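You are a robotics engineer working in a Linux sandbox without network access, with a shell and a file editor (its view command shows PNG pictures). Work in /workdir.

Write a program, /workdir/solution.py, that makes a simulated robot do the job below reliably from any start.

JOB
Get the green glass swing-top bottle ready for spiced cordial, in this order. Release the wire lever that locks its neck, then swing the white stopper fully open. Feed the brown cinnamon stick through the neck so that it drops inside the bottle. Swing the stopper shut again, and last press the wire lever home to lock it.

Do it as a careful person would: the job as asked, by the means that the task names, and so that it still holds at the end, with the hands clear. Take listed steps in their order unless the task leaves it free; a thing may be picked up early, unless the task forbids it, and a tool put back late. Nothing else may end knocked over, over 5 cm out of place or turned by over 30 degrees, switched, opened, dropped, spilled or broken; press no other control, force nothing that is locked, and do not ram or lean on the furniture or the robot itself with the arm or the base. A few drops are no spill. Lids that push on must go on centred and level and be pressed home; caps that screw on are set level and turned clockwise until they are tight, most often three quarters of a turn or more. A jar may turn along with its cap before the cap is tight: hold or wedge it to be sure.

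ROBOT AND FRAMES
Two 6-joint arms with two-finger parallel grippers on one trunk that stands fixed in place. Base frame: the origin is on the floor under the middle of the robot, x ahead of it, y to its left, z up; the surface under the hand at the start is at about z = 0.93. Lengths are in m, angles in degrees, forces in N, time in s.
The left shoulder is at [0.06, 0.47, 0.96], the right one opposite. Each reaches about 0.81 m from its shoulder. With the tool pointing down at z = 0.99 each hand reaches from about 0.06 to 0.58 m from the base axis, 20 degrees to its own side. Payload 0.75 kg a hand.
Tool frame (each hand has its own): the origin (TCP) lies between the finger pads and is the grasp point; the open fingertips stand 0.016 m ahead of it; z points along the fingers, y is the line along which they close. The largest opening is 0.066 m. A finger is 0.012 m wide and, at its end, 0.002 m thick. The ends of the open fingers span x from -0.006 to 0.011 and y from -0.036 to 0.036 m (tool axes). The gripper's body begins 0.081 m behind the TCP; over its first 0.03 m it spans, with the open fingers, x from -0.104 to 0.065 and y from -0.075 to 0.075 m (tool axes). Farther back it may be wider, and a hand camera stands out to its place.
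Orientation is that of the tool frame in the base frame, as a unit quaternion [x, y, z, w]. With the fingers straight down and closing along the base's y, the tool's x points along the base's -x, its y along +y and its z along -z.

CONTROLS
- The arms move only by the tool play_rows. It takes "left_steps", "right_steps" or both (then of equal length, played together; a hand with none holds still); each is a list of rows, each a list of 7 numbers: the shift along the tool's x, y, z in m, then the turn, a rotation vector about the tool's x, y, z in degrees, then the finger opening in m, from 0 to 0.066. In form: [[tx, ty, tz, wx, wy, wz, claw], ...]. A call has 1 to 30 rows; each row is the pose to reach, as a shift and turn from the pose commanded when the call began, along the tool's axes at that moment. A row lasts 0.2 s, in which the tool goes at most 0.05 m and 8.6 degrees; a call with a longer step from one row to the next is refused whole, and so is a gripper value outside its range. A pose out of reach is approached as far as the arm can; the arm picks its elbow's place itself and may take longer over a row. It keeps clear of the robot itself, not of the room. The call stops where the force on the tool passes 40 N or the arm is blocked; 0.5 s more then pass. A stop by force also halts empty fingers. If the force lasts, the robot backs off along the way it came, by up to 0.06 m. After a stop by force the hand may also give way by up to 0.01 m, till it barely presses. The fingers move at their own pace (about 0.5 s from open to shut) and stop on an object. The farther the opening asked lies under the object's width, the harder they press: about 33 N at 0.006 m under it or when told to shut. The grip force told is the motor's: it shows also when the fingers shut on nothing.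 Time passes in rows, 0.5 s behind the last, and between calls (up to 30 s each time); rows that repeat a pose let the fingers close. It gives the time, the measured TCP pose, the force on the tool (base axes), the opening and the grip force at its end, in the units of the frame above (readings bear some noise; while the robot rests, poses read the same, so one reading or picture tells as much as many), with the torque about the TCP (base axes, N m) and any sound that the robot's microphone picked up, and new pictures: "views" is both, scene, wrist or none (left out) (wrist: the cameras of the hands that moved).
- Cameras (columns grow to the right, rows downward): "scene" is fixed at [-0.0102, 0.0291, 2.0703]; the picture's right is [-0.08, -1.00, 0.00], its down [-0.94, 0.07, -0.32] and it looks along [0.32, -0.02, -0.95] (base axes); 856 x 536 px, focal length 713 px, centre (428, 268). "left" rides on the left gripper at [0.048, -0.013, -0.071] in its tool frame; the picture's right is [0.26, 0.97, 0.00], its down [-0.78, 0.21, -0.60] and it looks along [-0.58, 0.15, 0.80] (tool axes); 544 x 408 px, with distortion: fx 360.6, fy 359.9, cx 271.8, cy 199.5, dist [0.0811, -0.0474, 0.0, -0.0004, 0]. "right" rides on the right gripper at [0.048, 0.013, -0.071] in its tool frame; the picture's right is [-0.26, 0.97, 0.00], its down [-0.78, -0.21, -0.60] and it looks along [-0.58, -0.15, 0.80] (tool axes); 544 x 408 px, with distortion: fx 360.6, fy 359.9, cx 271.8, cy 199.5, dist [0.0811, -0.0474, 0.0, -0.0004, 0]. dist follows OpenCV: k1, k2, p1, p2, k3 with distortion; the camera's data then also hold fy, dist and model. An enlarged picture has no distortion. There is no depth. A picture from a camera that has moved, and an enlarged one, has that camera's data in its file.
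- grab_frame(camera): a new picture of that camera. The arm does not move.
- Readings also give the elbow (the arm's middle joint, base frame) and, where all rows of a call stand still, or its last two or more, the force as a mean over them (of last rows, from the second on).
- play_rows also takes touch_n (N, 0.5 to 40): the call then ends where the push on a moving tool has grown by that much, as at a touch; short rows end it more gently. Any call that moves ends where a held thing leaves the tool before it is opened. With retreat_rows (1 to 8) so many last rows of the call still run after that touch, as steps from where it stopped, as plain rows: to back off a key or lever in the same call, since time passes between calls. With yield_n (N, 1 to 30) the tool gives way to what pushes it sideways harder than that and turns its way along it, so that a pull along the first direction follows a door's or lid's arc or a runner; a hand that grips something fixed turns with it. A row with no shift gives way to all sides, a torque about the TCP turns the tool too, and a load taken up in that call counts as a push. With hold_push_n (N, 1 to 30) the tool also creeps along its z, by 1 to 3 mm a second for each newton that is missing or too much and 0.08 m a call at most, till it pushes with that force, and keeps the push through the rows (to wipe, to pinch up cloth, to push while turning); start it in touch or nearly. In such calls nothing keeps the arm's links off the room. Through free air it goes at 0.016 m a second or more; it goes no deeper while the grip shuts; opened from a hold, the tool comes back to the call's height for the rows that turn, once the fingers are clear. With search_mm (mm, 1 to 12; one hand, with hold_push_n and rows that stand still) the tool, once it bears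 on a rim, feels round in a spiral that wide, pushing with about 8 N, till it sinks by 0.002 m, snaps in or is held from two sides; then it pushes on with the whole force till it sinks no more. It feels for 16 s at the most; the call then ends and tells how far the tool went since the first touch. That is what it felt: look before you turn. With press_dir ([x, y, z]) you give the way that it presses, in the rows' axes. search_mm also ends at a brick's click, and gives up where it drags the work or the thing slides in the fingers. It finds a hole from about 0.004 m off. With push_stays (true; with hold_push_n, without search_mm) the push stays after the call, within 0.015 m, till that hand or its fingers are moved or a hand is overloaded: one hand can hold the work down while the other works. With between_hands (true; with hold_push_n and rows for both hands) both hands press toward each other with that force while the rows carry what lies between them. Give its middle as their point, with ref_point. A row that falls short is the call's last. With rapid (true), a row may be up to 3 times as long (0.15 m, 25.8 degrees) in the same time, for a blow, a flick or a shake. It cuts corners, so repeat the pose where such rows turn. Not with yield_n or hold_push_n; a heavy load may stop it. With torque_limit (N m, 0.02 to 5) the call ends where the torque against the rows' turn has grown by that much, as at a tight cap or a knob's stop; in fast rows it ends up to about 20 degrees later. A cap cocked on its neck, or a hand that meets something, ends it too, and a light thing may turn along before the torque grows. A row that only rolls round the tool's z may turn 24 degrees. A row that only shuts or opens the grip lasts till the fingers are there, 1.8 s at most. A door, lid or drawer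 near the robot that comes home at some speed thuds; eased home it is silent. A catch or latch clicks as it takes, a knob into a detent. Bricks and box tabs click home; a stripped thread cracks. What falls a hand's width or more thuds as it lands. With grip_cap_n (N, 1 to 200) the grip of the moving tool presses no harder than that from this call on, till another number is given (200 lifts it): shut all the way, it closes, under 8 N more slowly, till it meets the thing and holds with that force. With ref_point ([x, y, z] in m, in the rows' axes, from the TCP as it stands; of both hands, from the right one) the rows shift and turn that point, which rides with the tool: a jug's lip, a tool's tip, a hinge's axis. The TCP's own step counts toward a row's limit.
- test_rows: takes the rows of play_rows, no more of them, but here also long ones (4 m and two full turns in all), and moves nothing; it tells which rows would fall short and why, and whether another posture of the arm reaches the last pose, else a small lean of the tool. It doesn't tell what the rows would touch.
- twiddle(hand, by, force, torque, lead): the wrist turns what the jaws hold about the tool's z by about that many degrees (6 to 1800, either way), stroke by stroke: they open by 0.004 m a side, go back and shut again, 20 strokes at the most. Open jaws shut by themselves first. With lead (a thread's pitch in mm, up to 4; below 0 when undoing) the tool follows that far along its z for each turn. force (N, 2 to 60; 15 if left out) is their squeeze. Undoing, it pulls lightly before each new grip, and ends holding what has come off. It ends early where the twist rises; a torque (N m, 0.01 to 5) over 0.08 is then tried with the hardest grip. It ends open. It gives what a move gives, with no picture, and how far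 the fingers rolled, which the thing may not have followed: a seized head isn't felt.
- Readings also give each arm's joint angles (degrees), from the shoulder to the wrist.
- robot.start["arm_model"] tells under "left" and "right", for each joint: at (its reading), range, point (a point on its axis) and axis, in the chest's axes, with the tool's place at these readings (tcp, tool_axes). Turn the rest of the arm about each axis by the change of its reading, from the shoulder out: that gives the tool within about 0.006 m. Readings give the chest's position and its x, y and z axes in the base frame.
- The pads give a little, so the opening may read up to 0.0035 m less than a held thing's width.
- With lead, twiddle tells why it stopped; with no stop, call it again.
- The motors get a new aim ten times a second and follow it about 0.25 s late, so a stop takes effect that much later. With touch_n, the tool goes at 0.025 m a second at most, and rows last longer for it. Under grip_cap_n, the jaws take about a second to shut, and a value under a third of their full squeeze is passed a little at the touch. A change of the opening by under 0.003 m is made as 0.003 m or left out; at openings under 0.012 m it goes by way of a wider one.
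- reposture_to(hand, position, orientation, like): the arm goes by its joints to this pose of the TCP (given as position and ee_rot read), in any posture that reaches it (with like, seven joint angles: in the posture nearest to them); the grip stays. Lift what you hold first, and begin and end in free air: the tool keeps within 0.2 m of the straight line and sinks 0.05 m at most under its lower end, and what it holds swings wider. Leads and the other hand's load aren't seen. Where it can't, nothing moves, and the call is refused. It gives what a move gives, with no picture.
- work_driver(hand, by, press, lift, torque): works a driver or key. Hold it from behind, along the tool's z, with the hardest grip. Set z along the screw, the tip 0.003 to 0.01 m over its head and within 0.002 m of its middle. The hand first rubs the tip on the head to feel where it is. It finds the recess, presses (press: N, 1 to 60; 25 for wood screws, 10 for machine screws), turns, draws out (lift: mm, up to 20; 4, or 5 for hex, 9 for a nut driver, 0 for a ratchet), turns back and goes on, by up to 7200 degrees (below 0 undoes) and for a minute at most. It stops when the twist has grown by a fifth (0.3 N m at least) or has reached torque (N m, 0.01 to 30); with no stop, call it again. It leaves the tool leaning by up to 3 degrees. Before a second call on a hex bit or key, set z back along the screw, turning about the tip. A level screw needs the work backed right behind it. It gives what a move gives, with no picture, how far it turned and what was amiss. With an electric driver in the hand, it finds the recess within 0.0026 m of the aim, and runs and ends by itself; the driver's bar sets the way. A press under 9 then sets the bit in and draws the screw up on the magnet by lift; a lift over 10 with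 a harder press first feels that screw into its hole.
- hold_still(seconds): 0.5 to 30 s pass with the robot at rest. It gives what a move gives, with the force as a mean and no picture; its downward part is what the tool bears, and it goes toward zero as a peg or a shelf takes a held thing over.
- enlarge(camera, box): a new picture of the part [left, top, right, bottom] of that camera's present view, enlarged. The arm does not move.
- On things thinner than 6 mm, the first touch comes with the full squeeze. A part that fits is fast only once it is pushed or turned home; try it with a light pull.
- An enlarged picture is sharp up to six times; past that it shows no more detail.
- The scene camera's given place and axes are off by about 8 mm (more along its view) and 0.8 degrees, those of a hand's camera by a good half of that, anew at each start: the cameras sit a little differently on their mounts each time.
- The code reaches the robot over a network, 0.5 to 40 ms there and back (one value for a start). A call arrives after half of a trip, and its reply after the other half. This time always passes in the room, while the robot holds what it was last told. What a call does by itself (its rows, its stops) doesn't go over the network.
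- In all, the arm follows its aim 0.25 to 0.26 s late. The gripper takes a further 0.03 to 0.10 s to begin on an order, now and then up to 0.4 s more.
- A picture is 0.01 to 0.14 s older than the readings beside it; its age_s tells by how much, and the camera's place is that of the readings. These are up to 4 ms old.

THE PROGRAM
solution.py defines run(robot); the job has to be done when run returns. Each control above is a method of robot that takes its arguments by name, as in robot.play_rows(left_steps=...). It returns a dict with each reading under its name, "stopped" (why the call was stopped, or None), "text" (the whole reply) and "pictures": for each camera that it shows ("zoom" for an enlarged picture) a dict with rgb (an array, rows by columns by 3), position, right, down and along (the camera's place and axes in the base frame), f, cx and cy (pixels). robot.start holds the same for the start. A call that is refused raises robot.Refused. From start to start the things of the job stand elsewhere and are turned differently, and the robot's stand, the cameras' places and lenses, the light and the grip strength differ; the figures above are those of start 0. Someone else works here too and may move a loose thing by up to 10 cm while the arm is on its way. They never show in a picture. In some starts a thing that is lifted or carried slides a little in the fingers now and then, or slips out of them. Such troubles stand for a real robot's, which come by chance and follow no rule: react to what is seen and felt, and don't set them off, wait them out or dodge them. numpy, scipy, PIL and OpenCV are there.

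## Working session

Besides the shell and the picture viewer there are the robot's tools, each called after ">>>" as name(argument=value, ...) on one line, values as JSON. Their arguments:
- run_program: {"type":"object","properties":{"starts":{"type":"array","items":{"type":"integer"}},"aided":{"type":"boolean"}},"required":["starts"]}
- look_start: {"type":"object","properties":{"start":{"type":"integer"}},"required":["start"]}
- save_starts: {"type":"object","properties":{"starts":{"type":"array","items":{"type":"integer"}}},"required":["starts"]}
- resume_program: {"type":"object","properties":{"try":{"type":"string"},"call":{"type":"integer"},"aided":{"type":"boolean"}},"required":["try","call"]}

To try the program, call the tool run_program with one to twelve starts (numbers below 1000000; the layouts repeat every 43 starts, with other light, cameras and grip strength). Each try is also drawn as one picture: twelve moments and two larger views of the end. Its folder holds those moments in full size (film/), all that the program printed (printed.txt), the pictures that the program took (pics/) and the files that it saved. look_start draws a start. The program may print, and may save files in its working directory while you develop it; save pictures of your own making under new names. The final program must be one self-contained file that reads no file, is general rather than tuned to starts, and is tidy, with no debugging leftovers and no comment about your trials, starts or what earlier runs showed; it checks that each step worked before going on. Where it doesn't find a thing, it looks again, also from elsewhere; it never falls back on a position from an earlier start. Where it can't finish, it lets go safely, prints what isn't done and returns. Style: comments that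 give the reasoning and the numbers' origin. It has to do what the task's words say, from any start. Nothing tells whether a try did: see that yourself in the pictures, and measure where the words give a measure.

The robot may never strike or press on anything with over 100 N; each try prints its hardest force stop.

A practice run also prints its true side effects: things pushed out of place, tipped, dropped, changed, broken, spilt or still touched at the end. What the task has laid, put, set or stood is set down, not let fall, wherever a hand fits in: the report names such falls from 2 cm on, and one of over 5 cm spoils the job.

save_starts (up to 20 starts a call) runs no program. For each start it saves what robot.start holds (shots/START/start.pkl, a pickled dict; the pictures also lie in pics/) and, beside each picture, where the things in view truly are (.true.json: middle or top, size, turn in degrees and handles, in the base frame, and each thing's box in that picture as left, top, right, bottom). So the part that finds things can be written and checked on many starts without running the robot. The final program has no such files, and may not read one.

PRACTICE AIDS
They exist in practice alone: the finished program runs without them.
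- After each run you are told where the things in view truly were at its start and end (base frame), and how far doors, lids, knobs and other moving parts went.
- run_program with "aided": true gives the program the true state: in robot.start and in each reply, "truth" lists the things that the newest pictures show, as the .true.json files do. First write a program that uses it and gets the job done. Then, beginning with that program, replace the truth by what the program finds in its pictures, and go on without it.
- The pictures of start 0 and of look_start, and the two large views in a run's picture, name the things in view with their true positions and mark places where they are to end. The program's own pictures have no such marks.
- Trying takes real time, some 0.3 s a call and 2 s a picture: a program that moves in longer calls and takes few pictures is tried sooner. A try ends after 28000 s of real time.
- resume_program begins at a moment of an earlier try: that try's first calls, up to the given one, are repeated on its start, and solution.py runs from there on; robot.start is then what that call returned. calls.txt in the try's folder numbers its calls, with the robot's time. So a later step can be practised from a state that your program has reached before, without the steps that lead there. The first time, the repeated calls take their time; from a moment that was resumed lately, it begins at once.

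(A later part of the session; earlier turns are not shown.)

```bash
cd /workdir && cat src/6_job.py
```

```text
# ---------------------------------------------------------------- the job

# The lying stick fits with 0.55 to 0.8, wood grain with up to 0.5; half hidden in the fingers it fits less well.
STICK_FIT, HELD_FIT = 0.5, 0.4
# Enough to clear the counter in spite of the arm's errors, and too little to topple if it slips.
LIFT = 18 * MM
# The carried bottle's base may trail the jaws by this much, which is a lean of 9 degrees.
MOST_TRAIL = 22 * MM
# The jaws' full squeeze carries the bottle; about a third of it does for the cap and the brittle stick.
FULL_GRIP, LIGHT_GRIP = 200, 14
STICK_GAP = 5 * MM, 13 * MM
# The stick is let go once it is this far into the mouth.
FED_DEPTH = 8 * MM
# Guesses for a stopper that may be anywhere in its swing; a fit finds it from 13 degrees off.
STOPPER_SWING = np.linspace(0, STOPPER_OPEN, 6)
# The lever's angle is seen to about 4 degrees.
LEVER_AJAR = 7.0
ATTEMPTS = 6


def bottle_fit(reach):
    """The score needed of a bottle sought within reach (m): the wider the search, the better its chance fits.

    These go from 0.2 to 0.3. True ones are 0.4 to 0.7, or down to 0.26 from between the jaws."""
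    return np.interp(reach, (0.012, 0.1), (0.24, 0.35))


class Job:
    def __init__(self, robot):
        self.robot = robot
        self.left, self.right = Hand(robot, "left"), Hand(robot, "right")
        self.scene = View(robot.start["pictures"]["scene"])
        self.edge = counter_edge(self.scene)
        self.bottle = self.stick = None     # as last seen by any camera
        self.stood = None                   # the hand that first took hold of the bottle, and where it saw it
        self.discord = np.zeros(3)          # from where the left hand sees it to where the right does: up to 4 cm
        self.ease = 0.0                     # how much less than planned it is turned, for the right arm's reach
        self.holder = None                  # the hand whose jaws are shut on the bottle
        self.lifted = None                  # while the bottle is off the counter: the holder as it was before
        self.held = None                    # the stick in the right tool's axes, while it is held
        self.picked = None                  # the right arm's joint angles as it took the stick
        self.bare_tint = None               # how green the held stick's end looks with no glass before it
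        self.over_mouth = False             # whether the stick was last held over the open mouth
        self.fed = False                    # whether it is in the bottle

    # ------------------------------------------------------------ finding things

    def scene_overview(self):
        """A picture of the counter, and a way to enlarge parts of it."""
        return (View(self.robot.grab_frame(camera="scene")["pictures"]["scene"]),
                lambda point, half: View(enlarge(self.robot, "scene", self.scene, point, half)))

    def overviews(self, bend):
        """The scene camera's overview; then, as the wall cupboard may hide things from it, those of the free hands.

        They look out from their home postures, which pass above the bottle, with the wrist at that bend."""
        yield self.scene_overview()
        for hand in (self.right, self.left):
            if hand is not self.holder:
                self.withdraw(hand)
                for waist in (45, 15):
                    hand.glide(np.r_[waist, hand.home[1:5], bend, hand.home[6]])
                    yield hand.view_of(hand.grab()), hand.look
                hand.glide(hand.home)

    def find_bottle(self):
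        last = self.bottle or Bottle(BEST_PLACE, np.eye(3))
        unlocked = last.lever > LEVER_AJAR
        # Open, the bottle shows no white cap; then, or if no white spot is it, the counter is searched patch by patch.
        patches = sorted((np.array([x, y, MOUTH_Z]) for x in (0.38, 0.52, 0.66) for y in (-0.12, 0.02, 0.16)),
                         key=lambda place: flat_distance(place, last.origin))
        for view, zoom in self.overviews(80):
            spots = bottle_candidates(view) if last.stopper < 30 else []
            searches = [(spot, last.stopper, [0.025]) for spot in spots]
            searches += [(patch, last.stopper, [0.1, 0.025]) for patch in patches]
            if self.bottle:
                # Most likely it stands where it stood, though an unlocked stopper may have been nudged.
                stoppers = [last.stopper, *STOPPER_SWING] if unlocked else [last.stopper]
                searches = [(last.origin, stopper, [0.05, 0.025]) for stopper in stoppers] + searches
            for place, stopper, reaches in searches:
                if not view.shows(view.project(place[None]))[0]:
                    continue
                for reach in reaches:
                    guess, swings = Bottle(place, last.axes, (last.lever, stopper)), (1.0, 10.0 if unlocked else 1.0)
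                    bottle = fit_bottle(zoom(place, 0.035 + reach), guess, reach, 1.5, swings, twist=180)
                    place = bottle.origin
                if bottle.score > bottle_fit(0.1) and abs(place[2] - MOUTH_Z) < 0.045:
                    angles = last.lever, np.clip(bottle.stopper, 0, STOPPER_OPEN * unlocked)
                    self.bottle = Bottle(np.r_[place[:2], MOUTH_Z], turn(UP, bottle.facing), angles)
                    return
        raise Trouble("the bottle was not found")

    def stick_in(self, view, zoom):
        """The stick lying on the counter in this picture, or None."""
        for guess in stick_candidates(view):
            close = zoom(guess.origin, 0.06)
            stick = fit_stick(close, guess, 0.012)
            in_bottle = self.bottle and flat_distance(stick.origin, self.bottle.origin) < 0.03
            if stick.score > STICK_FIT and stick.stands_out(close) and not in_bottle:
                return Stick(close.on_plane(stick.origin, guess.origin, UP), turn(UP, stick.facing))
        return None

    def find_stick(self):
        self.stick = next(filter(None, (self.stick_in(*overview) for overview in self.overviews(105))), None)
        if self.stick is None:
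            raise Trouble("the cinnamon stick was not found")
        return self.stick

    def sight(self, hand, reach=0.012, doubt=None, twist=0):
        """Fit the bottle anew in this hand's camera; doubt names a hinge that may be anywhere in its swing.

        The bottle is upright, so its seeming lean shows how the hand droops."""
        origin, axes, (lever, stopper) = hand.bottle.origin, hand.bottle.axes, self.bottle.angles
        angles, swings = {None: ([(lever, stopper)], (1.0, 1.0)),
                          "lever": ([(a, stopper) for a in (0, 20, 40, LEVER_OPEN)], (8.0, 1.0)),
                          "stopper": ([(lever, a) for a in STOPPER_SWING], (3.0, 10.0))}[doubt]
        # If it is not there, a second look goes twice as wide.
        for reach in (reach, 2 * reach):
            view = hand.look(origin - axes[:, 2] * 18 * MM, 0.05 + 0.5 * reach)
            if self.held and hand is self.right:
                view.hide(hand.point(self.held.at(np.sign(Stick.corners) * STICK_HALF)))
            # Only a first look, after the arm has changed its posture, finds it much more out of true than the last.
            lean = 4.0 if reach > 0.035 else 2.0
            fits = [fit_bottle(view, Bottle(origin, axes, a), reach, lean, swings, twist) for a in angles]
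            bottle = best_fit(fits, hand.bottle)
            if bottle.score > bottle_fit(reach) and np.linalg.norm(bottle.origin - origin) < reach + 0.012:
                break
        else:
            raise Trouble("the bottle was not seen where it should be")
        if doubt == "lever" and abs(wrap(heading(view.position - bottle.origin) - bottle.facing)) > 110:
            # Behind the glass the lever hardly shows. A chance fit beats its true angle by up to 0.03; a wrong angle
            # loses by 0.04 and more.
            unmoved = fit_bottle(view, Bottle(bottle.origin, bottle.axes, (lever, stopper)), 0.004, lean, (1.0, 1.0))
            bottle = unmoved if unmoved.score > bottle.score - 0.035 else bottle
        fix = onto(bottle.axes[:, 2], UP)
        hand.droop, bottle = fix @ hand.droop, bottle.moved(spin=fix, about=hand.p)
        bottle.angles = np.clip(bottle.angles if doubt else self.bottle.angles, 0, (LEVER_OPEN, STOPPER_OPEN))
        self.bottle = hand.bottle = bottle
        return bottle

    def sight_stick(self, guess, reach):
        """Fit the lying stick in the right hand's camera; if it is not there, twice as wide but more strictly."""
        for wide in (1, 2):
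            view = self.right.look(guess.origin, 0.045 + wide * reach)
            stick = fit_stick(view, guess, wide * reach)
            if stick.score > STICK_FIT and (wide == 1 or stick.stands_out(view)):
                return stick
        raise Trouble("the stick was not seen where it should be")

    def sight_carried(self):
        """Fit the bottle in the shut jaws, where it can slide down and swing; gives how far its base is aside.

        Where it is not seen, the jaws' gap still tells how far it has slid."""
        hand, before = self.holder, self.lifted
        pinch, was, slid = hand.point(HOLD_POINT), before.point(HOLD_POINT), (before.gap - hand.gap) / TAPER
        guess = before.bottle.moved(pinch - was - UP * slid, hand.axes @ before.axes.T, was)
        view = hand.look(guess.origin - UP * 18 * MM, 0.06)
        swings = [guess] + [guess.moved(spin=turn(level(azimuth), 10), about=pinch) for azimuth in range(0, 360, 60)]
        bottle = best_fit([fit_bottle(view, swing, 0.012, 2.5, (1.0, 1.0)) for swing in swings], guess)
        seen = bottle.score > bottle_fit(0.03)
        hand.bottle = bottle if seen else guess
        return (bottle.base - pinch) * [1, 1, 0] if seen else np.zeros(3)

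    def in_hand(self):
        """The held stick where the right hand reckons it to be."""
        if not STICK_GAP[0] < self.right.gap < STICK_GAP[1]:
            raise Trouble("the stick is not in the fingers")
        return HeldStick(self.right.point(self.held.origin), self.right.axes @ self.held.axes)

    def sight_held(self):
        """See with the hand's camera whether the stick has swung about the pinch or slid along itself."""
        hand, guess = self.right, self.in_hand()
        view, pinch, across = hand.look(guess.origin, 0.06), hand.point(PINCH), hand.axes[:, 1]
        swings = [guess.moved(spin=turn(across, swing), about=pinch) for swing in range(-48, 49, 12)]
        stick = best_fit([fit_stick(view, swing, 0.02) for swing in swings], guess)
        if stick.score < STICK_FIT:
            raise Trouble("the stick was not seen in the fingers")
        # From here a swing is seen to some 5 degrees only, and a small one is more likely none.
        if stick.axes[:, 0] @ guess.axes[:, 0] < np.cos(np.radians(10)):
            guess = guess.moved(spin=onto(guess.axes[:, 0], stick.axes[:, 0]), about=pinch)
        end = STICK_END if view.shows(view.project(stick.at([STICK_END])))[0] else -STICK_END
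        slide = (view.on_plane(stick.at(end), guess.origin, guess.axes[:, 2]) - guess.at(end)) @ guess.axes[:, 0]
        self.held = HeldStick((guess.at([slide, 0, 0]) - hand.p) @ hand.axes * [1, 0, 1], hand.axes.T @ guess.axes)
        self.bare_tint = self.end_tint(view)

    def sight_from_above(self):
        """Over the mouth, the hand's camera has lost sight of it; but the scene camera shows it and the stick.

        That one is unsure of their heights, which the hand knows. Where either is hidden, the reckoning stands."""
        hand, guess = self.right, self.in_hand()
        view = View(enlarge(self.robot, "scene", self.scene, (guess.origin + hand.bottle.origin) / 2, 0.07))
        bottle = fit_bottle(view, hand.bottle, 0.05, 1.5, (1.0, 1.0))
        view.position = view.position + hand.bottle.origin - bottle.origin
        stick = fit_stick(view, guess, 0.015)
        error = guess.at(STICK_END) - view.on_plane(stick.at(STICK_END), guess.at(STICK_END), UP)
        # Across the fingers the hand's camera was good to 4 mm, and only a clear fit may say otherwise.
        needed = HELD_FIT if abs(error @ hand.axes[:, 1]) < 5 * MM else 0.6
        if bottle.score > bottle_fit(0.05) and stick.score > needed:
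            hand.bottle = hand.bottle.moved(error)

    def end_tint(self, view):
        """Green over red, as a logarithm, on the part of the held stick that goes into the mouth."""
        uv = view.project(self.in_hand().at(STICK_END - np.outer(np.linspace(1.5 * MM, FED_DEPTH, 9), [1, 0, 0])))
        if not view.shows(uv).any():
            raise Trouble("the stick stands too far out of the fingers")
        rgb = blur(view.rgb, 2) + 3
        return np.median(sample(np.log(rgb[..., 1] / rgb[..., 0]), uv[view.shows(uv)]))

    def stick_behind_glass(self):
        """Whether the green glass tints the stick's end: that adds 0.3 and more, a change of light up to 0.13."""
        return self.end_tint(self.right.look(self.in_hand().origin, 0.06)) - self.bare_tint > 0.2

    def stick_end(self):
        """The held stick's leading end, from the middle of the mouth."""
        return self.in_hand().at(STICK_END) - self.right.bottle.origin

    # ------------------------------------------------------------ moving the bottle

    def carrier(self, place):
        """The left hand moves the bottle, unless it is nearer to the right one and a strain (0.68 m) for the left."""
        left, right = (flat_distance(place, hand.shoulder) for hand in (self.left, self.right))
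        return self.right if left > max(right, 0.68) else self.left

    def come_near(self, hand=None):
        """Have a hand open before the bottle with a fresh sight of it, and the other out of its way."""
        if self.holder is not None and hand in (None, self.holder):
            hand = self.holder
            self.withdraw(self.right)
            self.let_go()
            self.sight(hand)
            return hand
        self.withdraw(self.right)
        self.let_go()
        self.withdraw(self.left)
        self.find_bottle()
        for idle in (self.right, self.left):
            self.withdraw(idle)
        hand = hand or self.carrier(self.bottle.origin)
        hand.bottle = self.bottle
        hand.travel(hold_standoff(hand, self.bottle.origin), WRIST_UP)
        self.sight(hand, 0.05, "lever", twist=180)
        return hand

    def take_hold(self, hand, azimuth):
        def distance():
            return flat_distance(hand.point(HOLD_POINT), hand.bottle.origin)

        def step_to(back, toward):
            expected = hand.bottle.origin
            hand.settle(hold_pose(hand, expected, toward, back), MM + 0.03 * back, step=0.01)
            if flat_distance(self.sight(hand, 0.012 + 0.2 * back).origin, expected) > 0.01 + 0.3 * back:
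                raise Trouble("the bottle has been moved")

        # In short steps with a look after each: a push of 4 cm rocks a bottle that has
< truncated lines 255-407 >
...r < LEVER_OPEN - 5:
            raise Trouble("the lever did not come up")

    def swing_stopper(self, target):
        """Pinch the cap and roll it about its hinge, onto the stop at the angle target."""
        def room(angle):
            # Open, the cap lies close by the neck: one finger has to go in between them.
            return 0.032 if angle > 60 else 0.044

        def pose(bottle, back):
            return stopper_pose(hand, bottle, self.bottle.stopper, stopper_side(hand, bottle), back)

        self.steady()
        hand = self.right
        self.approach(pose, "stopper")
        bottle, side, way = hand.bottle, stopper_side(hand, hand.bottle), 1 if target else -1
        if abs(bottle.stopper - target) < 4:
            return
        hand.set_gap(room(bottle.stopper))
        hand.settle(pose(bottle, 0.0), step=0.006)
        hand.set_gap(0.0, grip_cap_n=LIGHT_GRIP)
        if abs(hand.gap - 0.022) > 0.005:
            raise Trouble("the fingers did not get the stopper")
        # The last 20 degrees go slowly, to ease it onto its stop.
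        slow = target + way * np.arange(-20, PAST_STOP + 1, 2)
        angles = np.r_[np.arange(bottle.stopper, slow[0], 5 * way), slow]
        angles = angles[(angles - bottle.stopper) * way > 0]
        hand.follow([stopper_pose(hand, bottle, angle, side) for angle in angles], swing=6, free=False)
        self.bottle.angles[1] = target
        hand.set_gap(room(target))
        hand.move(pose(bottle, 0.035), step=0.008)
        hand.move(standoff(hand, pose, 0.06), gap=FULL_GAP)
        if abs(self.sight(hand, 0.02, "stopper").stopper - target) > 6:
            raise Trouble("the stopper did not go all the way")
        self.bottle.angles[1] = target

    def open_stopper(self):
        self.swing_stopper(STOPPER_OPEN)

    def shut_stopper(self):
        self.swing_stopper(0.0)

    def lock_lever(self):
        self.steady()
        hand, above = self.right, LEVER_OPEN + 14
        # It comes from a little below, or the lower finger would hide the cap from the camera.
        self.approach(lambda bottle, back: press_pose(hand, bottle, above, 0.4 * max(back - 0.022, 0), back), "lever")
        bottle = hand.bottle
        hand.settle(press_pose(hand, bottle, above), step=0.006)
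        hand.sounds.clear()
        hand.follow([press_pose(hand, bottle, a) for a in np.arange(above - 4, -1, -5)], step=0.003, free=False)
        for down in np.arange(2, 16, 3) * MM:
            clicked = "click" in " ".join(hand.sounds)
            hand.move(press_pose(hand, bottle, 0, down), step=0.002, free=False)
            if clicked:
                break
        # Outward and back, not up: the finger may have slid off the bar and be below it.
        hand.shift(bottle.axes[:, 0] * 0.01 - hand.axes[:, 2] * 0.03, step=0.008)
        hand.move(press_pose(hand, bottle, 15, back=0.04))
        if self.sight(hand, doubt="lever").lever > LEVER_AJAR:
            raise Trouble("the lever did not lock")
        self.bottle.angles[0] = 0.0

    # ------------------------------------------------------------ the stick

    def choose_pick(self):
        """Find the stick and a way to get at it beside the held bottle; if there is none, that is stood anew."""
        hand = self.right
        self.withdraw(hand)
        pick = best_pick(hand, stick_choices(hand, self.find_stick()), self.left.bottle, 0.02)
        if pick is None:
            self.steady(anew=True)
            pick = best_pick(hand, stick_choices(hand, self.stick), self.left.bottle, 0.01)
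        if pick is None:
            raise Trouble("there is no room to pick up the stick")
        return pick

    def reach_stick(self, pick):
        """Set the right hand's fingertips down at the stick; gives the tilt that the hand truly has."""
        hand, (_, led, tilt, lean, how) = self.right, pick
        stick = led if how != "rake" else self.stick
        offset, spin = led.origin - stick.origin, turn(UP, led.facing - stick.facing)
        hand.travel(pick_pose(hand, led, tilt, lean, 0.07), WRIST_DOWN)
        stick = self.sight_stick(stick, 0.04)
        hand.settle(pick_pose(hand, stick.moved(offset, spin), tilt, lean, 0.025), 2 * MM)
        stick = self.sight_stick(stick, 0.012)
        p, R = pick_pose(hand, stick.moved(offset, spin), tilt, lean)
        # Half open, a leaning hand's lower finger meets the counter hardly before the other.
        hand.settle((p + UP * 0.018, R), gap=0.026 if how == "lift" else 0.036)
        hand.land(0.045)
        if how != "rake":
            hand.set_gap(0.0, grip_cap_n=LIGHT_GRIP)
        # The stick lies level, so its seeming slope is a tilt of the hand that the readings miss.
        return tilt - rise(stick.axes[:, 0])

    def draw_stick(self, pick):
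        """Draw the stick over the counter, 10 cm toward the right shoulder but no nearer to the edge than is safe."""
        hand = self.right
        self.reach_stick(pick)
        hand.rest()
        way = level(heading(hand.shoulder - hand.p)) * 0.1 - UP * 2 * MM
        way[0] = max(way[0], self.edge + EDGE_MARGIN - self.stick.origin[0])
        hand.shift(way, step=0.008)
        hand.set_gap(0.036)
        hand.shift(UP * 0.04, step=0.01)
        self.withdraw(hand)

    def pick_stick(self):
        """Take the stick; one that lies too far away or too near the bottle for that is first drawn nearer."""
        hand = self.right
        for _ in range(3):
            pick = self.choose_pick()
            if pick.how == "lift":
                self.held = as_picked(self.reach_stick(pick))
                self.picked = hand.q
                hand.move(self.over_stick(), step=0.01)
                self.in_hand()
                return
            self.draw_stick(pick)
        raise Trouble("the stick could not be drawn within reach")

    def over_stick(self):
        """Clear of the counter where the stick was picked, and drawn in a little, as the arm may be at full stretch."""
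        p, R = self.right.pose_at(self.picked)
        return p + UP * 0.02 - R[:, 2] * 0.04 + unit(self.right.shoulder - p) * 0.02, R

    def lay_stick(self):
        """Take the stick back to where it lay."""
        hand, self.over_mouth = self.right, False
        if flat_distance(hand.p, self.bottle.origin) < 0.06:
            hand.shift(UP * 0.03, step=0.006)
        self.back_off(hand, 0.16)
        hand.glide(hand.solve(self.over_stick(), self.picked), arch=0.04)
        p, R = hand.pose_at(self.picked)
        hand.settle((p + UP * 0.025, R), 3 * MM)
        hand.land(0.05)
        hand.rest()

    def feed_depth(self):
        """How deep the stick can go in while it is held, if it sits in the fingers well enough for that."""
        pitch = self.held.axes[2, 0]
        # The fingers, thicker farther back, stay 2 mm off the lip; more is needed if they point upward.
        depth = stick_out(self.held) - 10 * MM + 14 * MM * min(pitch, 0)
        if depth < FED_DEPTH + MM or not -0.4 < pitch < 0.6:
            raise Trouble("the stick sits badly in the fingers")
        return min(depth, FED_DEPTH + 4 * MM)

    def enter_mouth(self, pose, back):
        """Centre the stick's end over the mouth, or so far back from there, and lower it; gives whether it went in."""
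        hand = self.right
        for look in range(4):
            hand.settle(pose(stick_out(self.held) + (6 if look else 12) * MM, back), step=0.004)
            if look < 2:
                self.sight_held()
            self.sight_from_above()
            depth = self.feed_depth()
            # The bore leaves the stick 5 mm a side.
            if look and flat_distance(self.stick_end() + hand.axes[:, 2] * back, 0) < 2.5 * MM:
                break
        for _ in range(2):
            if hand.lower(self.stick_end()[2] + depth):
                break
            attempt(self.robot, lambda: self.sight(hand))
            if self.stick_end()[2] < -FED_DEPTH:
                return flat_distance(self.stick_end(), 0) < 12 * MM and self.stick_behind_glass()
        return False

    def feed_stick(self):
        if self.over_mouth:
            # It left the fingers there. If no camera finds it on the counter with both hands away, it has dropped in.
            self.let_go()
            self.withdraw(self.left)
            self.fed, self.over_mouth = attempt(self.robot, self.find_stick) is not None, False
            if self.fed:
                return
        if self.picked is not None:
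            # A go that failed may have nudged the stopper.
            self.open_stopper()
        self.steady()
        self.pick_stick()
        hand = self.right
        side = feed_side(hand, hand.bottle, self.held) or FEED_SIDE - 10

        def pose(height, back=0.0, aside=0.0):
            return feed_pose(hand, hand.bottle, self.held, side, height, back, aside)

        # The hand turns level well away from the bottle, and all the way over the counter. On its way in it
        # keeps the mouth in the strip of its picture that neither the fingers nor the stick hide.
        ways_in = np.array([[-36, 160, 32], [-8, 80, 24], [4, 45, 14]]) * MM
        q = hand.posture(pose(*ways_in[0]), WRIST_DOWN, FULL_REACH)
        if q is None:
            raise Trouble("the stick cannot be brought upright to the mouth")
        hand.glide(q, arch=0.04)
        hand.settle(pose(*ways_in[0]), 2 * MM)
        # With its wrist turned over, the hand sees the bottle up to 3 cm from where it did, which may cost it reach.
        side = feed_side(hand, self.sight(hand, 0.05), self.held) or side
        for way_in, reach in zip(ways_in[1:], (0.02, 0.012)):
            hand.settle(pose(*way_in), 2 * MM)
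            self.sight(hand, reach)
        self.sight_held()
        self.feed_depth()
        self.over_mouth = True
        hand.follow([pose(stick_out(self.held) + 14 * MM, back) for back in (0.045, 0.0)], step=0.012)
        # Should it land on the lip, the aim is most likely off along the fingers. Much farther in lies the bail.
        for back in np.array([0, -5, 5, 0, 10]) * MM:
            if self.enter_mouth(pose, back):
                break
            hand.shift(UP * (14 * MM - self.stick_end()[2]), step=0.005)
        else:
            raise Trouble("the stick did not go into the mouth")
        self.drop_stick()
        self.fed = True

    def drop_stick(self):
        """Let go of the stick in the mouth. Its landing is not always heard, so the fingers feel that it has gone."""
        hand = self.right
        for _ in range(3):
            # Opened no wider than this, the fingers keep clear of the bail.
            hand.set_gap(0.017)
            hand.set_gap(0.0, grip_cap_n=LIGHT_GRIP)
            if hand.gap < STICK_GAP[0]:
                break
            hand.lower(4 * MM)
        else:
            raise Trouble("the stick is stuck in the neck")
        self.held = None
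        hand.shift(UP * 0.015 - hand.axes[:, 2] * 0.04, step=0.01)
        self.withdraw(hand)
        astray = self.stick_in(*self.scene_overview())
        if astray and flat_distance(astray.origin, self.bottle.origin) > 0.06:
            raise Trouble("the stick fell beside the bottle")

    # ------------------------------------------------------------ finishing and recovering

    def back_off(self, hand, distance):
        """Straight back from the bottle, if the hand is nearer to it than that."""
        short = distance - flat_distance(hand.p, self.bottle.origin) if self.bottle else 0.0
        if short > 0:
            hand.shift(UP * 0.01 - hand.axes[:, 2] * short, step=0.012)

    def withdraw(self, hand):
        """Home, out of the scene camera's way."""
        self.back_off(hand, 0.11)
        if hand.aim_gap < FULL_GAP and not (self.held and hand is self.right):
            hand.set_gap(FULL_GAP)
        hand.go_home()

    def put_back(self):
        """Stand the bottle as it stood, with the hand that took it: the other's readings are off differently."""
        hand, stood = self.stood
        if self.bottle.lever > LEVER_AJAR:
            self.lock_lever()
        self.come_near(hand)
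        # Well within the 5 cm and 30 degrees allowed; each stroke more would be another chance to slip.
        self.bring(hand, stood, stand_places(self.edge)[0], within=(0.02, 12))
        # A finger may brush it on the way out, so the last look is from clear of it.
        self.back_off(hand, 0.11)
        bottle = self.sight(hand, 0.04, "lever", twist=60)
        if bottle.lever > LEVER_AJAR:
            raise Trouble("the lever has come open again")
        if not bottle.stands_like(stood, 0.03, 20):
            raise Trouble("the bottle was nudged as the hand left it")
        self.withdraw(hand)

    def clear_right(self):
        hand = self.right
        if self.held and STICK_GAP[0] < hand.gap < STICK_GAP[1]:
            self.lay_stick()
        self.held = None
        if hand.gap < 0.03:
            hand.set_gap(0.032)
        if hand.p[2] < COUNTER_Z + 0.05:
            hand.shift(UP * 0.02 - hand.axes[:, 2] * 0.04)
        self.withdraw(hand)

    def release_bottle(self):
        try:
            if self.lifted:
                self.set_down()
        finally:
            self.lifted = None
            self.let_go()

    def recover(self, trouble, thoroughly):
        """Get the right hand clear while the left one still steadies the bottle; then, if need be, that one too."""
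        if isinstance(trouble, TooFar) and self.holder is self.left:
            # The bottle has to be stood anew. Each degree less brings the right wrist 2 mm nearer at the lever.
            self.ease, thoroughly = min(self.ease + 4, 8), True
        if self.lifted or self.holder is self.right:
            attempt(self.robot, self.release_bottle)
        attempt(self.robot, self.clear_right)
        if thoroughly or self.holder is None:
            attempt(self.robot, self.release_bottle)
            attempt(self.robot, lambda: self.withdraw(self.left))


def attempt(robot, action):
    """Do it; gives what went wrong, or None."""
    try:
        action()
    except (Trouble, robot.Refused) as trouble:
        return trouble
    return None


def run(robot):
    job = Job(robot)
    steps = [("release the wire lever", job.release_lever), ("swing the stopper open", job.open_stopper),
             ("drop the cinnamon stick into the bottle", job.feed_stick), ("swing the stopper shut", job.shut_stopper),
             ("press the wire lever home", job.lock_lever), ("put the bottle back", job.put_back)]
    for number, (name, step) in enumerate(steps):
        for failures in range(ATTEMPTS):
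            trouble = attempt(robot, step)
            if trouble is None:
                break
            print(f"Could not {name}: {trouble}.")
            job.recover(trouble, thoroughly=failures % 2 == 1)
        else:
            print("Not done: " + "; ".join(name for name, _ in steps[number:]) + ".")
            return
    print("Done.")
```

```bash
cd /workdir && grep -n "class Stick" -A95 src/2_bottle.py | head -170; cat tmp/held.py; cat dbg.py; cat dev_solution.py | head -80
```

```text
67:class Stick(Thing):
68-    corners = np.stack(np.meshgrid(*[[-1, 1]] * 3), -1).reshape(-1, 3) * (STICK_HALF - STICK_ROUNDING)
69-    # How far a guess may be out: in its lean in the picture, and in its turns about its own axes.
70-    lean, turns = 5.0, (3.0, 2.0, 4.0)
71-
72-    def features(self, view):
73-        """Edges next to something red, and the way in which the picture gets redder.
74-
75-        Shadows and fingers have edges too, but no colour."""
76-        rgb, px = blur(view.rgb, 0.7), view.scale(self.origin)
77-        red = np.maximum(redness(rgb), 0)
78-        near_red = np.minimum(cv2.dilate(blur(red, 1.0), np.ones((2 * int(1.5 * px) + 1,) * 2)) / 0.25, 1)
79-        slope = np.stack(gradient(blur(red, 0.4 * px + 0.5)), -1)
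80-        slope /= np.linalg.norm(slope, axis=-1, keepdims=True) + 0.02 / px
81-        return np.dstack([edges(rgb) * near_red[..., None], slope]) * view.clear[..., None]
82-
83-    def outlines(self, view):
84-        eye = (view.position - self.origin) @ self.axes
85-        skin = np.vstack([c + STICK_ROUNDING * circle(unit(c - eye), 16) for c in self.corners])
86-        points, edge, inward, share = self.in_picture(view, *silhouette(skin, eye, MM))
87-        return [(points, np.hstack([edge, inward]) * share, None)]
88-
89-    def stands_out(self, view):
90-        """Whether it is redder than both its sides and both its ends: a true one is by 0.13 and more.
91-
92-        A streak in the wood or the brown edge of something larger goes on past an end, and gives under 0.05."""
93-        def red_of(xs, ys):
94-            return np.median(sample(red, view.project(self.at(np.array(list(itertools.product(xs, ys, [0]))) * MM))))
95-
96-        red = redness(blur(view.rgb, 1.0))
97-        middle, body, beyond = np.arange(-2, 3, 2), np.arange(-28, 29, 4), np.arange(46, 53, 3)
98-        around = [red_of(body, middle + 12), red_of(body, middle - 12), red_of(beyond, middle), red_of(-beyond, middle)]
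99-        return red_of(body, middle) - max(around) > 0.08
100-
101-
102-class HeldStick(Stick):
103-    """Between the flat pads it is free only to swing about y, and it may be seen end on."""
104-
105-    lean, turns, least_outline = 0.0, (1.0, 3.0, 0.4), 80.0
106-
107-
108-class Bottle(Thing):
109-    hinges = (LEVER_HINGE, STOPPER_HINGE)
110-
111-    @property
112-    def base(self):
113-        return self.at(UP * (COUNTER_Z - MOUTH_Z))
114-
115-    @property
116-    def lever(self):
117-        return self.angles[0]
118-
119-    @property
120-    def stopper(self):
121-        return self.angles[1]
122-
123-    def stands_like(self, other, distance, angle):
124-        return flat_distance(self.origin, other.origin) < distance and abs(wrap(self.facing - other.facing)) < angle
125-
126-    def features(self, view):
127-        """Edges, and what is redder than its surroundings."""
128-        rgb = blur(view.rgb, 0.7)
129-        red = np.clip((redness(rgb) - 0.15) / 0.3, 0, 1)
130-        return np.dstack([edges(rgb), red - blur(red, 3 * view.scale(self.origin))]) * view.clear[..., None]
131-
132-    def outlines(self, view):
133-        eye = (view.position - self.origin) @ self.axes
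134-        eye_on_cap = swung(eye, STOPPER_HINGE, -self.stopper)
135-        parts = []
136-
137-        def add(points, runs, hinge, edge_weight, red_weight=0.0):
138-            points, edge, _, share = self.in_picture(view, points, runs)
139-            parts.append((points, np.hstack([edge * edge_weight * share, red_weight * share]), hinge))
140-
141-        for (points, runs), hinge in ((glass_outline(eye, self.stopper > 60), None),
142-                                      (wire_outline(swung(LEVER_WIRE, LEVER_HINGE, self.lever), eye), 0),
143-                                      (wire_outline(swung(BAIL_WIRE, STOPPER_HINGE, self.stopper), eye), 1)):
144-            free = ~behind_cap(swung(points, STOPPER_HINGE, -self.stopper), eye_on_cap)
145-            add(points[free], runs[free], hinge, 1.0)
146-        # The white cap and the red of its gasket are the surest marks, so they weigh more.
147-        for (points, runs), weights in zip(stopper_outlines(eye_on_cap), ((1.5, 0.0), (1.0, 0.0), (0.0, 1.5))):
148-            add(swung(points, STOPPER_HINGE, self.stopper), swung(runs, 0, self.stopper), 1, *weights)
149-        return [part for part in parts if len(part[0])]
150-
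151-
152-def behind_cap(points, eye):
153-    """Which points the cap hides from eye (the cap's axes)."""
154-    path = points[:, None] + unit(eye - points)[:, None] * np.arange(0, 70, 2)[:, None] * MM
155-    inside = flat_distance(path, 0) < CAP_PROFILE[0, 0]
156-    return (inside & (path[..., 2] > -MM) & (path[..., 2] < CAP_PROFILE[-2, 1])).any(1)
157-
158-
159-def stopper_outlines(eye):
160-    """From eye (the cap's axes): the cap's silhouette above the gasket, the gasket's rims, and its red band."""
161-    out = circle(UP, 56)
162-    points, runs = silhouette(np.vstack([out * r + UP * z for r, z in CAP_PROFILE]), eye, 1.2 * MM)
from dbg import *
d='runs/041_start2030/pics/'
mount,share=fit_mount(load(d+'000_right'),1);print(mount[0],share)
def vw(n,gap=0.0075):
    v=View(load(d+f'{n:03d}_zoom'),mount[0],mount[1])
    for s in(-1,1): v.hide((FINGER_BODY+[0,gap/2,0])*[1,s,1])
    return v
ims=[]
for seq in ((172,178),(243,246),(334,340)):
  guess=as_picked(0)
  for a in seq:
    view=vw(a)
    sw=[guess.moved(spin=turn([0,1,0],s),about=PINCH) for s in range(-48,49,12)]
    fits=[fit_stick(view,s,0.02) for s in sw]
    stick=best_fit(fits,guess)
    print(a,[(round(float(f.score),2),round(float(np.degrees(np.arcsin(f.axes[2,0])))),(f.origin*1000).round().tolist()) for f in fits])
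    if stick.axes[:, 0] @ guess.axes[:, 0] < np.cos(np.radians(10)):
        guess = guess.moved(spin=onto(guess.axes[:, 0], stick.axes[:, 0]), about=PINCH)
    end = STICK_END if view.shows(view.project(stick.at([STICK_END])))[0] else -STICK_END
    slide = (view.on_plane(stick.at(end), guess.origin, guess.axes[:, 2]) - guess.at(end)) @ guess.axes[:, 0]
    guess=HeldStick(guess.at([slide,0,0])*[1,0,1],guess.axes);print('  ',end,guess.origin,guess.axes[:,0],stick_out(guess))
    im=np.clip(view.rgb[:,:,::-1]*2.,0,255).astype(np.uint8).copy();im[view.clear<.5]//=2
    dots(im,view.project(stick.at(stick.outlines(view)[0][0])));dots(im,view.project(guess.at(guess.outlines(view.boundless())[0][0])),(0,255,255));ims.append(im)
sheet(ims,3,'tmp/a.png')
from core import *
import core
from tools import *
import pickle,os,glob,sys
np.set_printoptions(precision=4, suppress=True, linewidth=160)
def load(path):
    d=json.load(open(path+'.json')); d={k:(np.array(v) if isinstance(v,list) else v) for k,v in d.items()}; d['rgb']=cv2.imread(path+'.png')[:,:,::-1].copy(); return d
def dots(im,uv,col=(0,255,0)):
    for p in np.reshape(uv,(-1,2)):
        if np.all(np.abs(p)<5000): cv2.circle(im,tuple(np.round(p).astype(int)),1,col,-1)
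def things(t):
    if isinstance(t,dict): t=t.get('things',t)
    return {x['name']:x for x in t} if t else {}
def tr(t,short=0):
    T=things(t);o=''
    for k,n in (('apple bottle wire lever','lever'),('apple bottle stopper','stopper')):
        if k in T: o+=f" {n[0].upper()}{T[k]['now']:.0f}"
    for k in ('apple bottle','cinnamon stick')[:2-short]:
        if k in T: o+=f" {(np.array(T[k]['centre'])*1000).round().astype(int)} y{wrap(T[k]['yaw']-90):.0f} t{T[k]['tilt']}"
    return o
CNT=[0];TAPE=[None]
def save(im,name):
    CNT[0]+=1;cv2.imwrite(f'v{CNT[0]:02d}_{name}.png',im)
def scene(robot,c,half=0.06):
    v=View(enlarge(robot,'scene',View(robot.start['pictures']['scene']),c,half));save(cv2.resize(v.rgb[:,:,::-1],(544,340)),'scene');print('scene',tr(robot.last_truth));return v
def show(run,cols=4,first=0,last=None,scale=0.75,pick=None):
    f=sorted(glob.glob(f'runs/{run}*/v*.png'),key=lambda x:int(x.split('/v')[-1].split('_')[0]))
    f=[x for x in f if int(x.split('/v')[-1].split('_')[0]) in pick] if pick else f[first:last];ims=[]
    for x in f:
        im=cv2.resize(cv2.imread(x),None,fx=scale,fy=scale,interpolation=cv2.INTER_AREA);cv2.putText(im,x.split('/')[-1][:-4],(4,16),0,0.55,(0,255,255),2);ims.append(im)
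    sheet(ims,cols,'tmp/a.png')
def draw(view,b):
    im=view.rgb[:,:,::-1].copy()
    if b is not None:
      for (p,w,h),col in zip(b.outlines(view),((255,255,0),(0,255,255),(255,0,255),(255,0,0),(0,255,0))):
        dots(im,view.project(b.at(p)),col)
    return im
def bs(b):
    return f"{(b.origin*1000).round().astype(int)} tilt {np.degrees(b.axes[:2,2]).round(1)} psi {b.facing:.0f}"+(f" L{b.lever:.0f} S{b.stopper:.0f}" if b.hinges else '')+f" ={b.score:.2f}"
def tape(run):
    f=open(glob.glob(f'/workdir/runs/{run}*/tape.pkl')[0],'rb');items=[]
    try:
        while True: items.append(pickle.load(f))
    except EOFError: pass
    return items
class Tape:
    """records replies; when resumed, replays those of the run named in tmp/resume.txt"""
    def __init__(self,robot):
        self.r=robot;self.Refused=robot.Refused;self.queue=[];self.n=0;self.last_truth=None
        self.start=robot.start;TAPE[0]=self
        self.f=open('tape.pkl','wb')
        if robot.start['time']>0:
            opts=[(l.split(),tape(l.split()[0]+'/../'+l.split()[0])) for l in open('/workdir/tmp/resume.txt') if l.strip()]
            (name,call),items=min(opts,key=lambda o:abs(o[1][int(o[0][1])][1]['time']-robot.start['time']))
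            self.start=items[0];self.queue=items[1:int(call)+1]
            self.out=sys.stdout;sys.stdout=open(os.devnull,'w')
        pickle.dump(self.start,self.f);self.f.flush();self.last_truth=self.start.get('truth')
    def __getattr__(self,name):
        def call(**kw):
            if self.queue:
                n,rep=self.queue.pop(0)
                if not self.queue: sys.stdout=self.out;print('-- live from call',self.n+2)
                if n!=name: sys.stdout=self.out;raise SystemExit(f'tape mismatch {n} {name} {self.n}')
            else: rep=getattr(self.r,name)(**kw)
            self.n+=1;pickle.dump((name,rep),self.f);self.f.flush()
            if rep.get('truth'): self.last_truth=rep['truth']
            if rep.get('stopped') or rep.get('heard'): log('STOP' if rep.get('stopped') else 'heard',rep.get('stopped') or '',rep.get('heard') or '')
            return rep
        return call
def log(*a):
    open('log.txt','a').write(' '.join(str(x) for x in (f'#{TAPE[0].n}',*a))+'\n')
def note(view,n,guess,extra=()):
    T=TAPE[0];t=things(T.last_truth)
    pickle.dump((view,guess,extra,t,n),open(f'look{CNT[0]+1:02d}.pkl','wb'))
    save(cv2.resize(draw(view,n),(544,408 if view.size[0]==544 else 340)),'b' if n.hinges else 's')
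    log(f'v{CNT[0]}','d',((n.origin-guess.origin)*1000).round().astype(int),bs(n),'|',tr(T.last_truth,1) if n.hinges else tr({'things':[t['cinnamon stick']]}) if 'cinnamon stick' in t else '')
def hook():
    best=core.best_fit;last={};depth=[0]
    def wrap_fit(name):
        f=getattr(core,name)
        def g(v,b,*a,**k):
            depth[0]+=1
            try: n=f(v,b,*a,**k)
            finally: depth[0]-=1
            if last.get('group') is None: note(v,n,b,(a,k))
            else: last['group'].append((n,v,b,(a,k)))
            return n
        setattr(core,name,g)
    wrap_fit('fit_bottle');wrap_fit('fit_stick')
    def grouped(name):
        f=getattr(Job,name)
        def g(self,*a,**k):
            last['group']=G=[];r=None
            try:
                r=f(self,*a,**k);return r
            finally:
                last['group']=None
                for kind in (Bottle,Stick):
                    H=[x for x in G if isinstance(x[0],kind)]
                    if H and not (name=='sight_from_above' and kind is Bottle and G[0][0].score>0.3):
                        n,v,b,e=max(H,key=lambda x:x[0].score);note(v,n,b,e)
                if name=='sight_carried':
                    h=self.holder;log('   base',None if r is None else (r@turn(UP,heading(h.axes[:,2]))*1000).round()[:2],'gap',h.gap,'dz',round((h.bottle.origin[2]-self.lifted.bottle.origin[2])*1000),'hand',round((h.p[2]-self.lifted.p[2])*1000))
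                if name in('sight_held','sight_from_above') and G and self.right.gap>0.005:
                    r=self.stick_end()
                    T=things(TAPE[0].last_truth);rel=((np.array(T['cinnamon stick']['centre'])-T['apple bottle']['centre']-UP*0.104)*1000).round() if 'cinnamon stick' in T and 'apple bottle' in T else ''
                    log('   held',(self.held.origin*1000).round(1),self.held.axes[:,0].round(2),'out',round(stick_out(self.held)*1000,1),'end',(r*1000).round(1),'mid',((self.right.point(self.held.origin)-self.right.bottle.origin)*1000).round(),rel,'b=%.2f'%G[0][0].score)
        setattr(Job,name,g)
    grouped('sight_carried');grouped('sight');grouped('sight_held');grouped('sight_from_above')
    follow=Arm.follow
    def logged(h,*a,**k):
        try: follow(h,*a,**k)
        finally: open('moves.txt','a').write(f"#{TAPE[0].n} {h.name[0]} p={h.p} e={((h.p-h.pose_at(h.goal)[0])*1000).round(1)} gap={h.gap} q={h.q.round(0)} sag={h.sag.round(1)} {k}\n")
    Arm.follow=logged
    for n in [n for n in vars(Job) if n[0]!='_' and n not in('sight','let_go','sight_held','sight_stick','overviews','scene_overview','stick_in','approach','withdraw','steady','set_down','over_stick','back_off','in_hand','keep_held','stick_end','sight_from_above','feed_depth','stick_behind_glass','end_tint','carrier','recover','slid','sight_carried')]:
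        def wrapit(f,n):
            def g(self,*a,**k):
                log(n,*[np.round(x,3) if isinstance(x,(float,np.ndarray)) else getattr(x,'name','') for x in a])
                try: return f(self,*a,**k)
                except Trouble as e: log('TROUBLE',n,e);raise
            return g
        setattr(Job,n,wrapit(getattr(Job,n),n))
def mix(items,cols=4,scale=0.75):
    ims=[]
    for run,ns in items:
        for n in ns:
            x=glob.glob(f'runs/{run}/v{n:02d}_*.png')[0];im=cv2.resize(cv2.imread(x),None,fx=scale,fy=scale,interpolation=cv2.INTER_AREA);cv2.putText(im,f'{run[-7:]} v{n}',(4,16),0,0.55,(0,255,255),2);ims.append(im)
    sheet(ims,cols,'tmp/a.png')

def legacy(names):
    """while the tape replays, these Job methods are those of core_old.py"""
    import core_old,types
    Job.slid=core_old.Job.slid if hasattr(core_old.Job,'slid') else None
    for n in names:
        def mk(new,old):
            old=types.FunctionType(old.__code__,core.__dict__,n,old.__defaults__)
            return lambda self,*a,**k:(old if TAPE[0].queue else new)(self,*a,**k)
        setattr(Job,n,mk(getattr(Job,n),getattr(core_old.Job,n)))
def pics(run,names,cols=4,scale=0.7):
    ims=[]
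    for n in names:
        x=glob.glob(f'runs/{run}/pics/{n:03d}_*.png')[0];im=cv2.resize(cv2.imread(x),(int(544*scale),int(408*scale)),interpolation=cv2.INTER_AREA);cv2.putText(im,x.split('/')[-1][:-4],(4,16),0,0.55,(0,255,255),2);ims.append(im)
    sheet(ims,cols,'tmp/a.png')
import sys
sys.path.insert(0,'/workdir')
from dbg import *
def run(robot):
    robot=Tape(robot);hook()
    core.run(robot)
```

```bash
cd /workdir && cat runs/041_start2030/printed.txt; cut -c1-170 runs/041_start2030/log.txt | sed -n 150,260p; ls runs/041_start2030/pics | sed -n 1,400p | tr '\n' ' '
```

```text
Could not drop the cinnamon stick into the bottle: the stick stands too far out of the fingers.
Could not drop the cinnamon stick into the bottle: the stick stands too far out of the fingers.
Done.
000_left.json 000_left.png 000_right.json 000_right.png 000_scene.json 000_scene.png 001_scene.json 001_scene.png 002_zoom.json 002_zoom.png 003_scene.json 003_scene.png 004_zoom.json 004_zoom.png 010_zoom.json 010_zoom.png 013_zoom.json 013_zoom.png 015_zoom.json 015_zoom.png 017_zoom.json 017_zoom.png 022_zoom.json 022_zoom.png 025_zoom.json 025_zoom.png 029_zoom.json 029_zoom.png 032_zoom.json 032_zoom.png 034_zoom.json 034_zoom.png 037_zoom.json 037_zoom.png 039_zoom.json 039_zoom.png 042_zoom.json 042_zoom.png 044_zoom.json 044_zoom.png 050_zoom.json 050_zoom.png 054_zoom.json 054_zoom.png 057_zoom.json 057_zoom.png 059_zoom.json 059_zoom.png 061_zoom.json 061_zoom.png 065_zoom.json 065_zoom.png 068_zoom.json 068_zoom.png 070_zoom.json 070_zoom.png 073_zoom.json 073_zoom.png 075_zoom.json 075_zoom.png 080_zoom.json 080_zoom.png 084_zoom.json 084_zoom.png 087_zoom.json 087_zoom.png 090_zoom.json 090_zoom.png 093_zoom.json 093_zoom.png 099_zoom.json 099_zoom.png 108_zoom.json 108_zoom.png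 111_zoom.json 111_zoom.png 114_zoom.json 114_zoom.png 119_zoom.json 119_zoom.png 121_zoom.json 121_zoom.png 126_zoom.json 126_zoom.png 139_zoom.json 139_zoom.png 145_scene.json 145_scene.png 146_zoom.json 146_zoom.png 150_zoom.json 150_zoom.png 153_zoom.json 153_zoom.png 165_zoom.json 165_zoom.png 168_zoom.json 168_zoom.png 171_zoom.json 171_zoom.png 172_zoom.json 172_zoom.png 178_zoom.json 178_zoom.png 202_zoom.json 202_zoom.png 204_zoom.json 204_zoom.png 206_zoom.json 206_zoom.png 212_scene.json 212_scene.png 213_zoom.json 213_zoom.png 217_zoom.json 217_zoom.png 221_zoom.json 221_zoom.png 236_zoom.json 236_zoom.png 240_zoom.json 240_zoom.png 242_zoom.json 242_zoom.png 243_zoom.json 243_zoom.png 246_zoom.json 246_zoom.png 270_scene.json 270_scene.png 271_zoom.json 271_zoom.png 272_scene.json 272_scene.png 273_zoom.json 273_zoom.png 274_zoom.json 274_zoom.png 279_zoom.json 279_zoom.png 282_zoom.json 282_zoom.png 284_zoom.json 284_zoom.png 286_zoom.json 286_zoom.png 288_zoom.json 288_zoom.png 291_zoom.json 291_zoom.png 298_zoom.json 298_zoom.png 302_zoom.json 302_zoom.png 304_zoom.json 304_zoom.png 309_scene.json 309_scene.png 310_zoom.json 310_zoom.png 314_zoom.json 314_zoom.png 316_zoom.json 316_zoom.png 329_zoom.json 329_zoom.png 331_zoom.json 331_zoom.png 333_zoom.json 333_zoom.png 334_zoom.json 334_zoom.png 340_zoom.json 340_zoom.png 341_zoom.json 341_zoom.png 346_zoom.json 346_zoom.png 347_zoom.json 347_zoom.png 353_zoom.json 353_zoom.png 354_zoom.json 354_zoom.png 362_scene.json 362_scene.png 363_zoom.json 363_zoom.png 364_zoom.json 364_zoom.png 365_zoom.json 365_zoom.png 366_zoom.json 366_zoom.png 371_zoom.json 371_zoom.png 373_zoom.json 373_zoom.png 378_zoom.json 378_zoom.png 388_zoom.json 388_zoom.png 390_zoom.json 390_zoom.png 393_zoom.json 393_zoom.png 401_zoom.json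 401_zoom.png 407_zoom.json 407_zoom.png 409_zoom.json 409_zoom.png 411_zoom.json 411_zoom.png 415_zoom.json 415_zoom.png 418_zoom.json 418_zoom.png 420_zoom.json 420_zoom.png 423_zoom.json 423_zoom.png 425_zoom.json 425_zoom.png 427_zoom.json 427_zoom.png 434_zoom.json 434_zoom.png 437_zoom.json 437_zoom.png 440_zoom.json 440_zoom.png 442_zoom.json 442_zoom.png 444_zoom.json 444_zoom.png 449_zoom.json 449_zoom.png 454_zoom.json 454_zoom.png 457_zoom.json 457_zoom.png 459_zoom.json 459_zoom.png 461_zoom.json 461_zoom.png 463_zoom.json 463_zoom.png 465_zoom.json 465_zoom.png 467_zoom.json 467_zoom.png 469_zoom.json 469_zoom.png 476_zoom.json 476_zoom.png 479_zoom.json 479_zoom.png 481_zoom.json 481_zoom.png cut: runs/041_start2030/log.txt: No such file or directory
```

```bash
cd /workdir && cp dev_solution.py solution.py && sed -n 1,66p src/2_bottle.py && sed -n '/def fit_stick/,$p' src/2_bottle.py && grep -n "def as_picked" -B12 -A30 src/5_poses.py
```

```text
# ---------------------------------------------------------------- models

# The bottle, measured in enlarged pictures from several sides. Its origin is the middle of the seated
# gasket; x points to the lever's side and z up. Profiles are (radius, height).
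MOUTH_Z = COUNTER_Z + 0.2065
GLASS_PROFILE = np.array([[14.0, -2.0], [13.2, -24.0], [33.6, -89.2], [33.6, -150.0]]) * MM
CAP_PROFILE = np.array([[11.9, 0.8], [11.1, 11.2], [10.3, 12.8], [8.4, 14.2], [3.0, 15.4]]) * MM
GASKET_RADIUS, GASKET_HALF, WIRE_HALF = 12.2 * MM, 0.7 * MM, 0.8 * MM
LEVER_WIRE = np.array([[1.0, 15.9, -17.3], [14.4, 15.1, -26.5], [27.0, 6.7, -40.9],
                       [27.0, -6.7, -40.9], [14.4, -15.1, -26.5], [1.0, -15.9, -17.3]]) * MM
BAIL_WIRE = np.array([[-12.0, 17.2, -17.2], [0.0, 16.8, 9.7], [0.0, -16.8, 9.7], [-12.0, -17.2, -17.2]]) * MM
LEVER_HINGE, STOPPER_HINGE = np.array([0.0, 0.0, -17.0]) * MM, np.array([-17.0, 0.0, -2.5]) * MM
HINGE_AXIS = np.array([0.0, -1.0, 0.0])
LEVER_OPEN, STOPPER_OPEN = 60.0, 130.0
# The stick is a bar with rounded edges; x runs along it and z is up as it lies.
STICK_HALF, STICK_ROUNDING = np.array([35.0, 4.5, 4.0]) * MM, 2.6 * MM
STICK_END = STICK_HALF * [1, 0, 0]


def swung(points, hinge, angle):
    """Points of the lever or the stopper (bottle's axes) once it has opened by angle."""
    return (np.asarray(points) - hinge) @ turn(HINGE_AXIS, angle).T + hinge


def silhouette(points, eye, spacing):
    """The outline of a convex body's points as seen from eye, clockwise in the picture."""
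    flat = unit(points - eye) @ circle(unit(points.mean(0) - eye), 4)[:2].T
    hull = points[cv2.convexHull(flat.astype(np.float32), returnPoints=False)[:, 0]]
    return along(np.vstack([hull, hull[:1]]), spacing)


class Thing:
    """A pose, the angles of its hinges, and how well it fitted a picture (0 to 1).

    A kind of thing gives features(view), an image of several channels, and outlines(view): for each of
    its parts the points that should show, the features wanted there, and the hinge they ride on."""

    hinges = ()
    # Under this much outline (about so many millimetres) a fit means little, and its score is marked down.
    least_outline = 120.0

    def __init__(self, origin, axes, angles=(0.0, 0.0)):
        self.origin, self.axes, self.angles = origin, axes, np.array(angles[:len(self.hinges)], float)
        self.score = 0.0

    @property
    def facing(self):
        return heading(self.axes[:, 0])

    def at(self, point):
        return self.origin + np.asarray(point) @ self.axes.T

    def moved(self, shift=0.0, spin=np.eye(3), about=None):
        about = self.origin if about is None else about
        return type(self)(about + spin @ (self.origin - about) + shift, spin @ self.axes, self.angles)

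    def in_picture(self, view, points, runs):
        """The points that show; at each the edge to expect, the way inward, and how much of it shows."""
        uv = view.project(self.at(points))
        keep = view.shows(uv)
        run = (view.project(self.at(points + runs * MM)) - uv)[keep] / view.scale(self.origin)
        length = np.linalg.norm(run, axis=1, keepdims=True) + 1e-6
        x, y = (run / length).T
        return points[keep], np.stack([y * y - x * x, -2 * x * y], 1), np.stack([-y, x], 1), np.minimum(length, 1)


def fit_stick(view, guess, reach):
    """The best pose of the stick within reach (m) of the guess."""
    field, shifts = guess.features(view), sight_shifts(view, guess.origin, 1.5 * MM, 6 * MM)
    poses = scan(view, field, guess, reach, guess.lean)
    return best_fit([refine(view, field, pose, shifts, guess.turns) for pose in poses], guess)


118-
119-
120-def pick_pose(hand, stick, tilt, lean, up=0.0):
121-    """The fingertips on the counter astride the stick, the camera on the side of its leading end.
122-
123-    The hand tilts along the stick and leans across it; raised, it also draws back to keep it in view."""
124-    ahead = level(stick.facing)
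125-    R = turn(ahead, lean) @ tool_axes(stick.facing + 180, 90 + tilt)
126-    spot, away = stick.origin + ahead * pinch_offset(tilt) - UP * STICK_HALF[2], R @ [SIGHT_SLOPE, 0, -1]
127-    return hand.pose_for(spot + away * up / away[2], R)
128-
129-
130:def as_picked(tilt):
131-    """The stick in the tool's axes, as pick_pose means to get it."""
132-    axes = tool_axes(180, 90 + tilt).T
133-    return HeldStick(PINCH - axes[:, 0] * pinch_offset(tilt), axes)
134-
135-
136-def stick_out(held):
137-    return float((held.origin - PINCH) @ held.axes[:, 0] + STICK_HALF[0])
138-
139-
140-def feed_pose(hand, bottle, held, side, height, back=0.0, aside=0.0):
141-    """The held stick upright on the neck's axis with the pinch at that height, or back and aside from there."""
142-    R = tool_axes(side, 0)
143-    R = bottle.axes @ onto(R @ held.axes[:, 0], -UP) @ R
144-    pinch = held.at([STICK_HALF[0] - stick_out(held), 0, 0])
145-    return hand.pose_for(bottle.at(UP * height) - R[:, 2] * back - R[:, 1] * aside, R, pinch)
146-
147-
148-def feed_side(hand, bottle, held):
149-    """The side from which the hand gets over the mouth without its wrist going straight; None if none."""
150-    for side in np.arange(FEED_SIDE, 80, -10):
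151-        postures = [hand.posture(feed_pose(hand, bottle, held, side, 0.035, back), WRIST_DOWN, reach)
152-                    for back, reach in ((0.0, FULL_REACH - 0.01), (0.16, EASY_REACH))]
153-        if all(q is not None and q[5] > 20 for q in postures):
154-            return side
155-    return None
156-
157-
158-def work_facing(left, right, place):
159-    """How to turn a bottle at that place for the work; None if the arms can't do it all there.
160-
```

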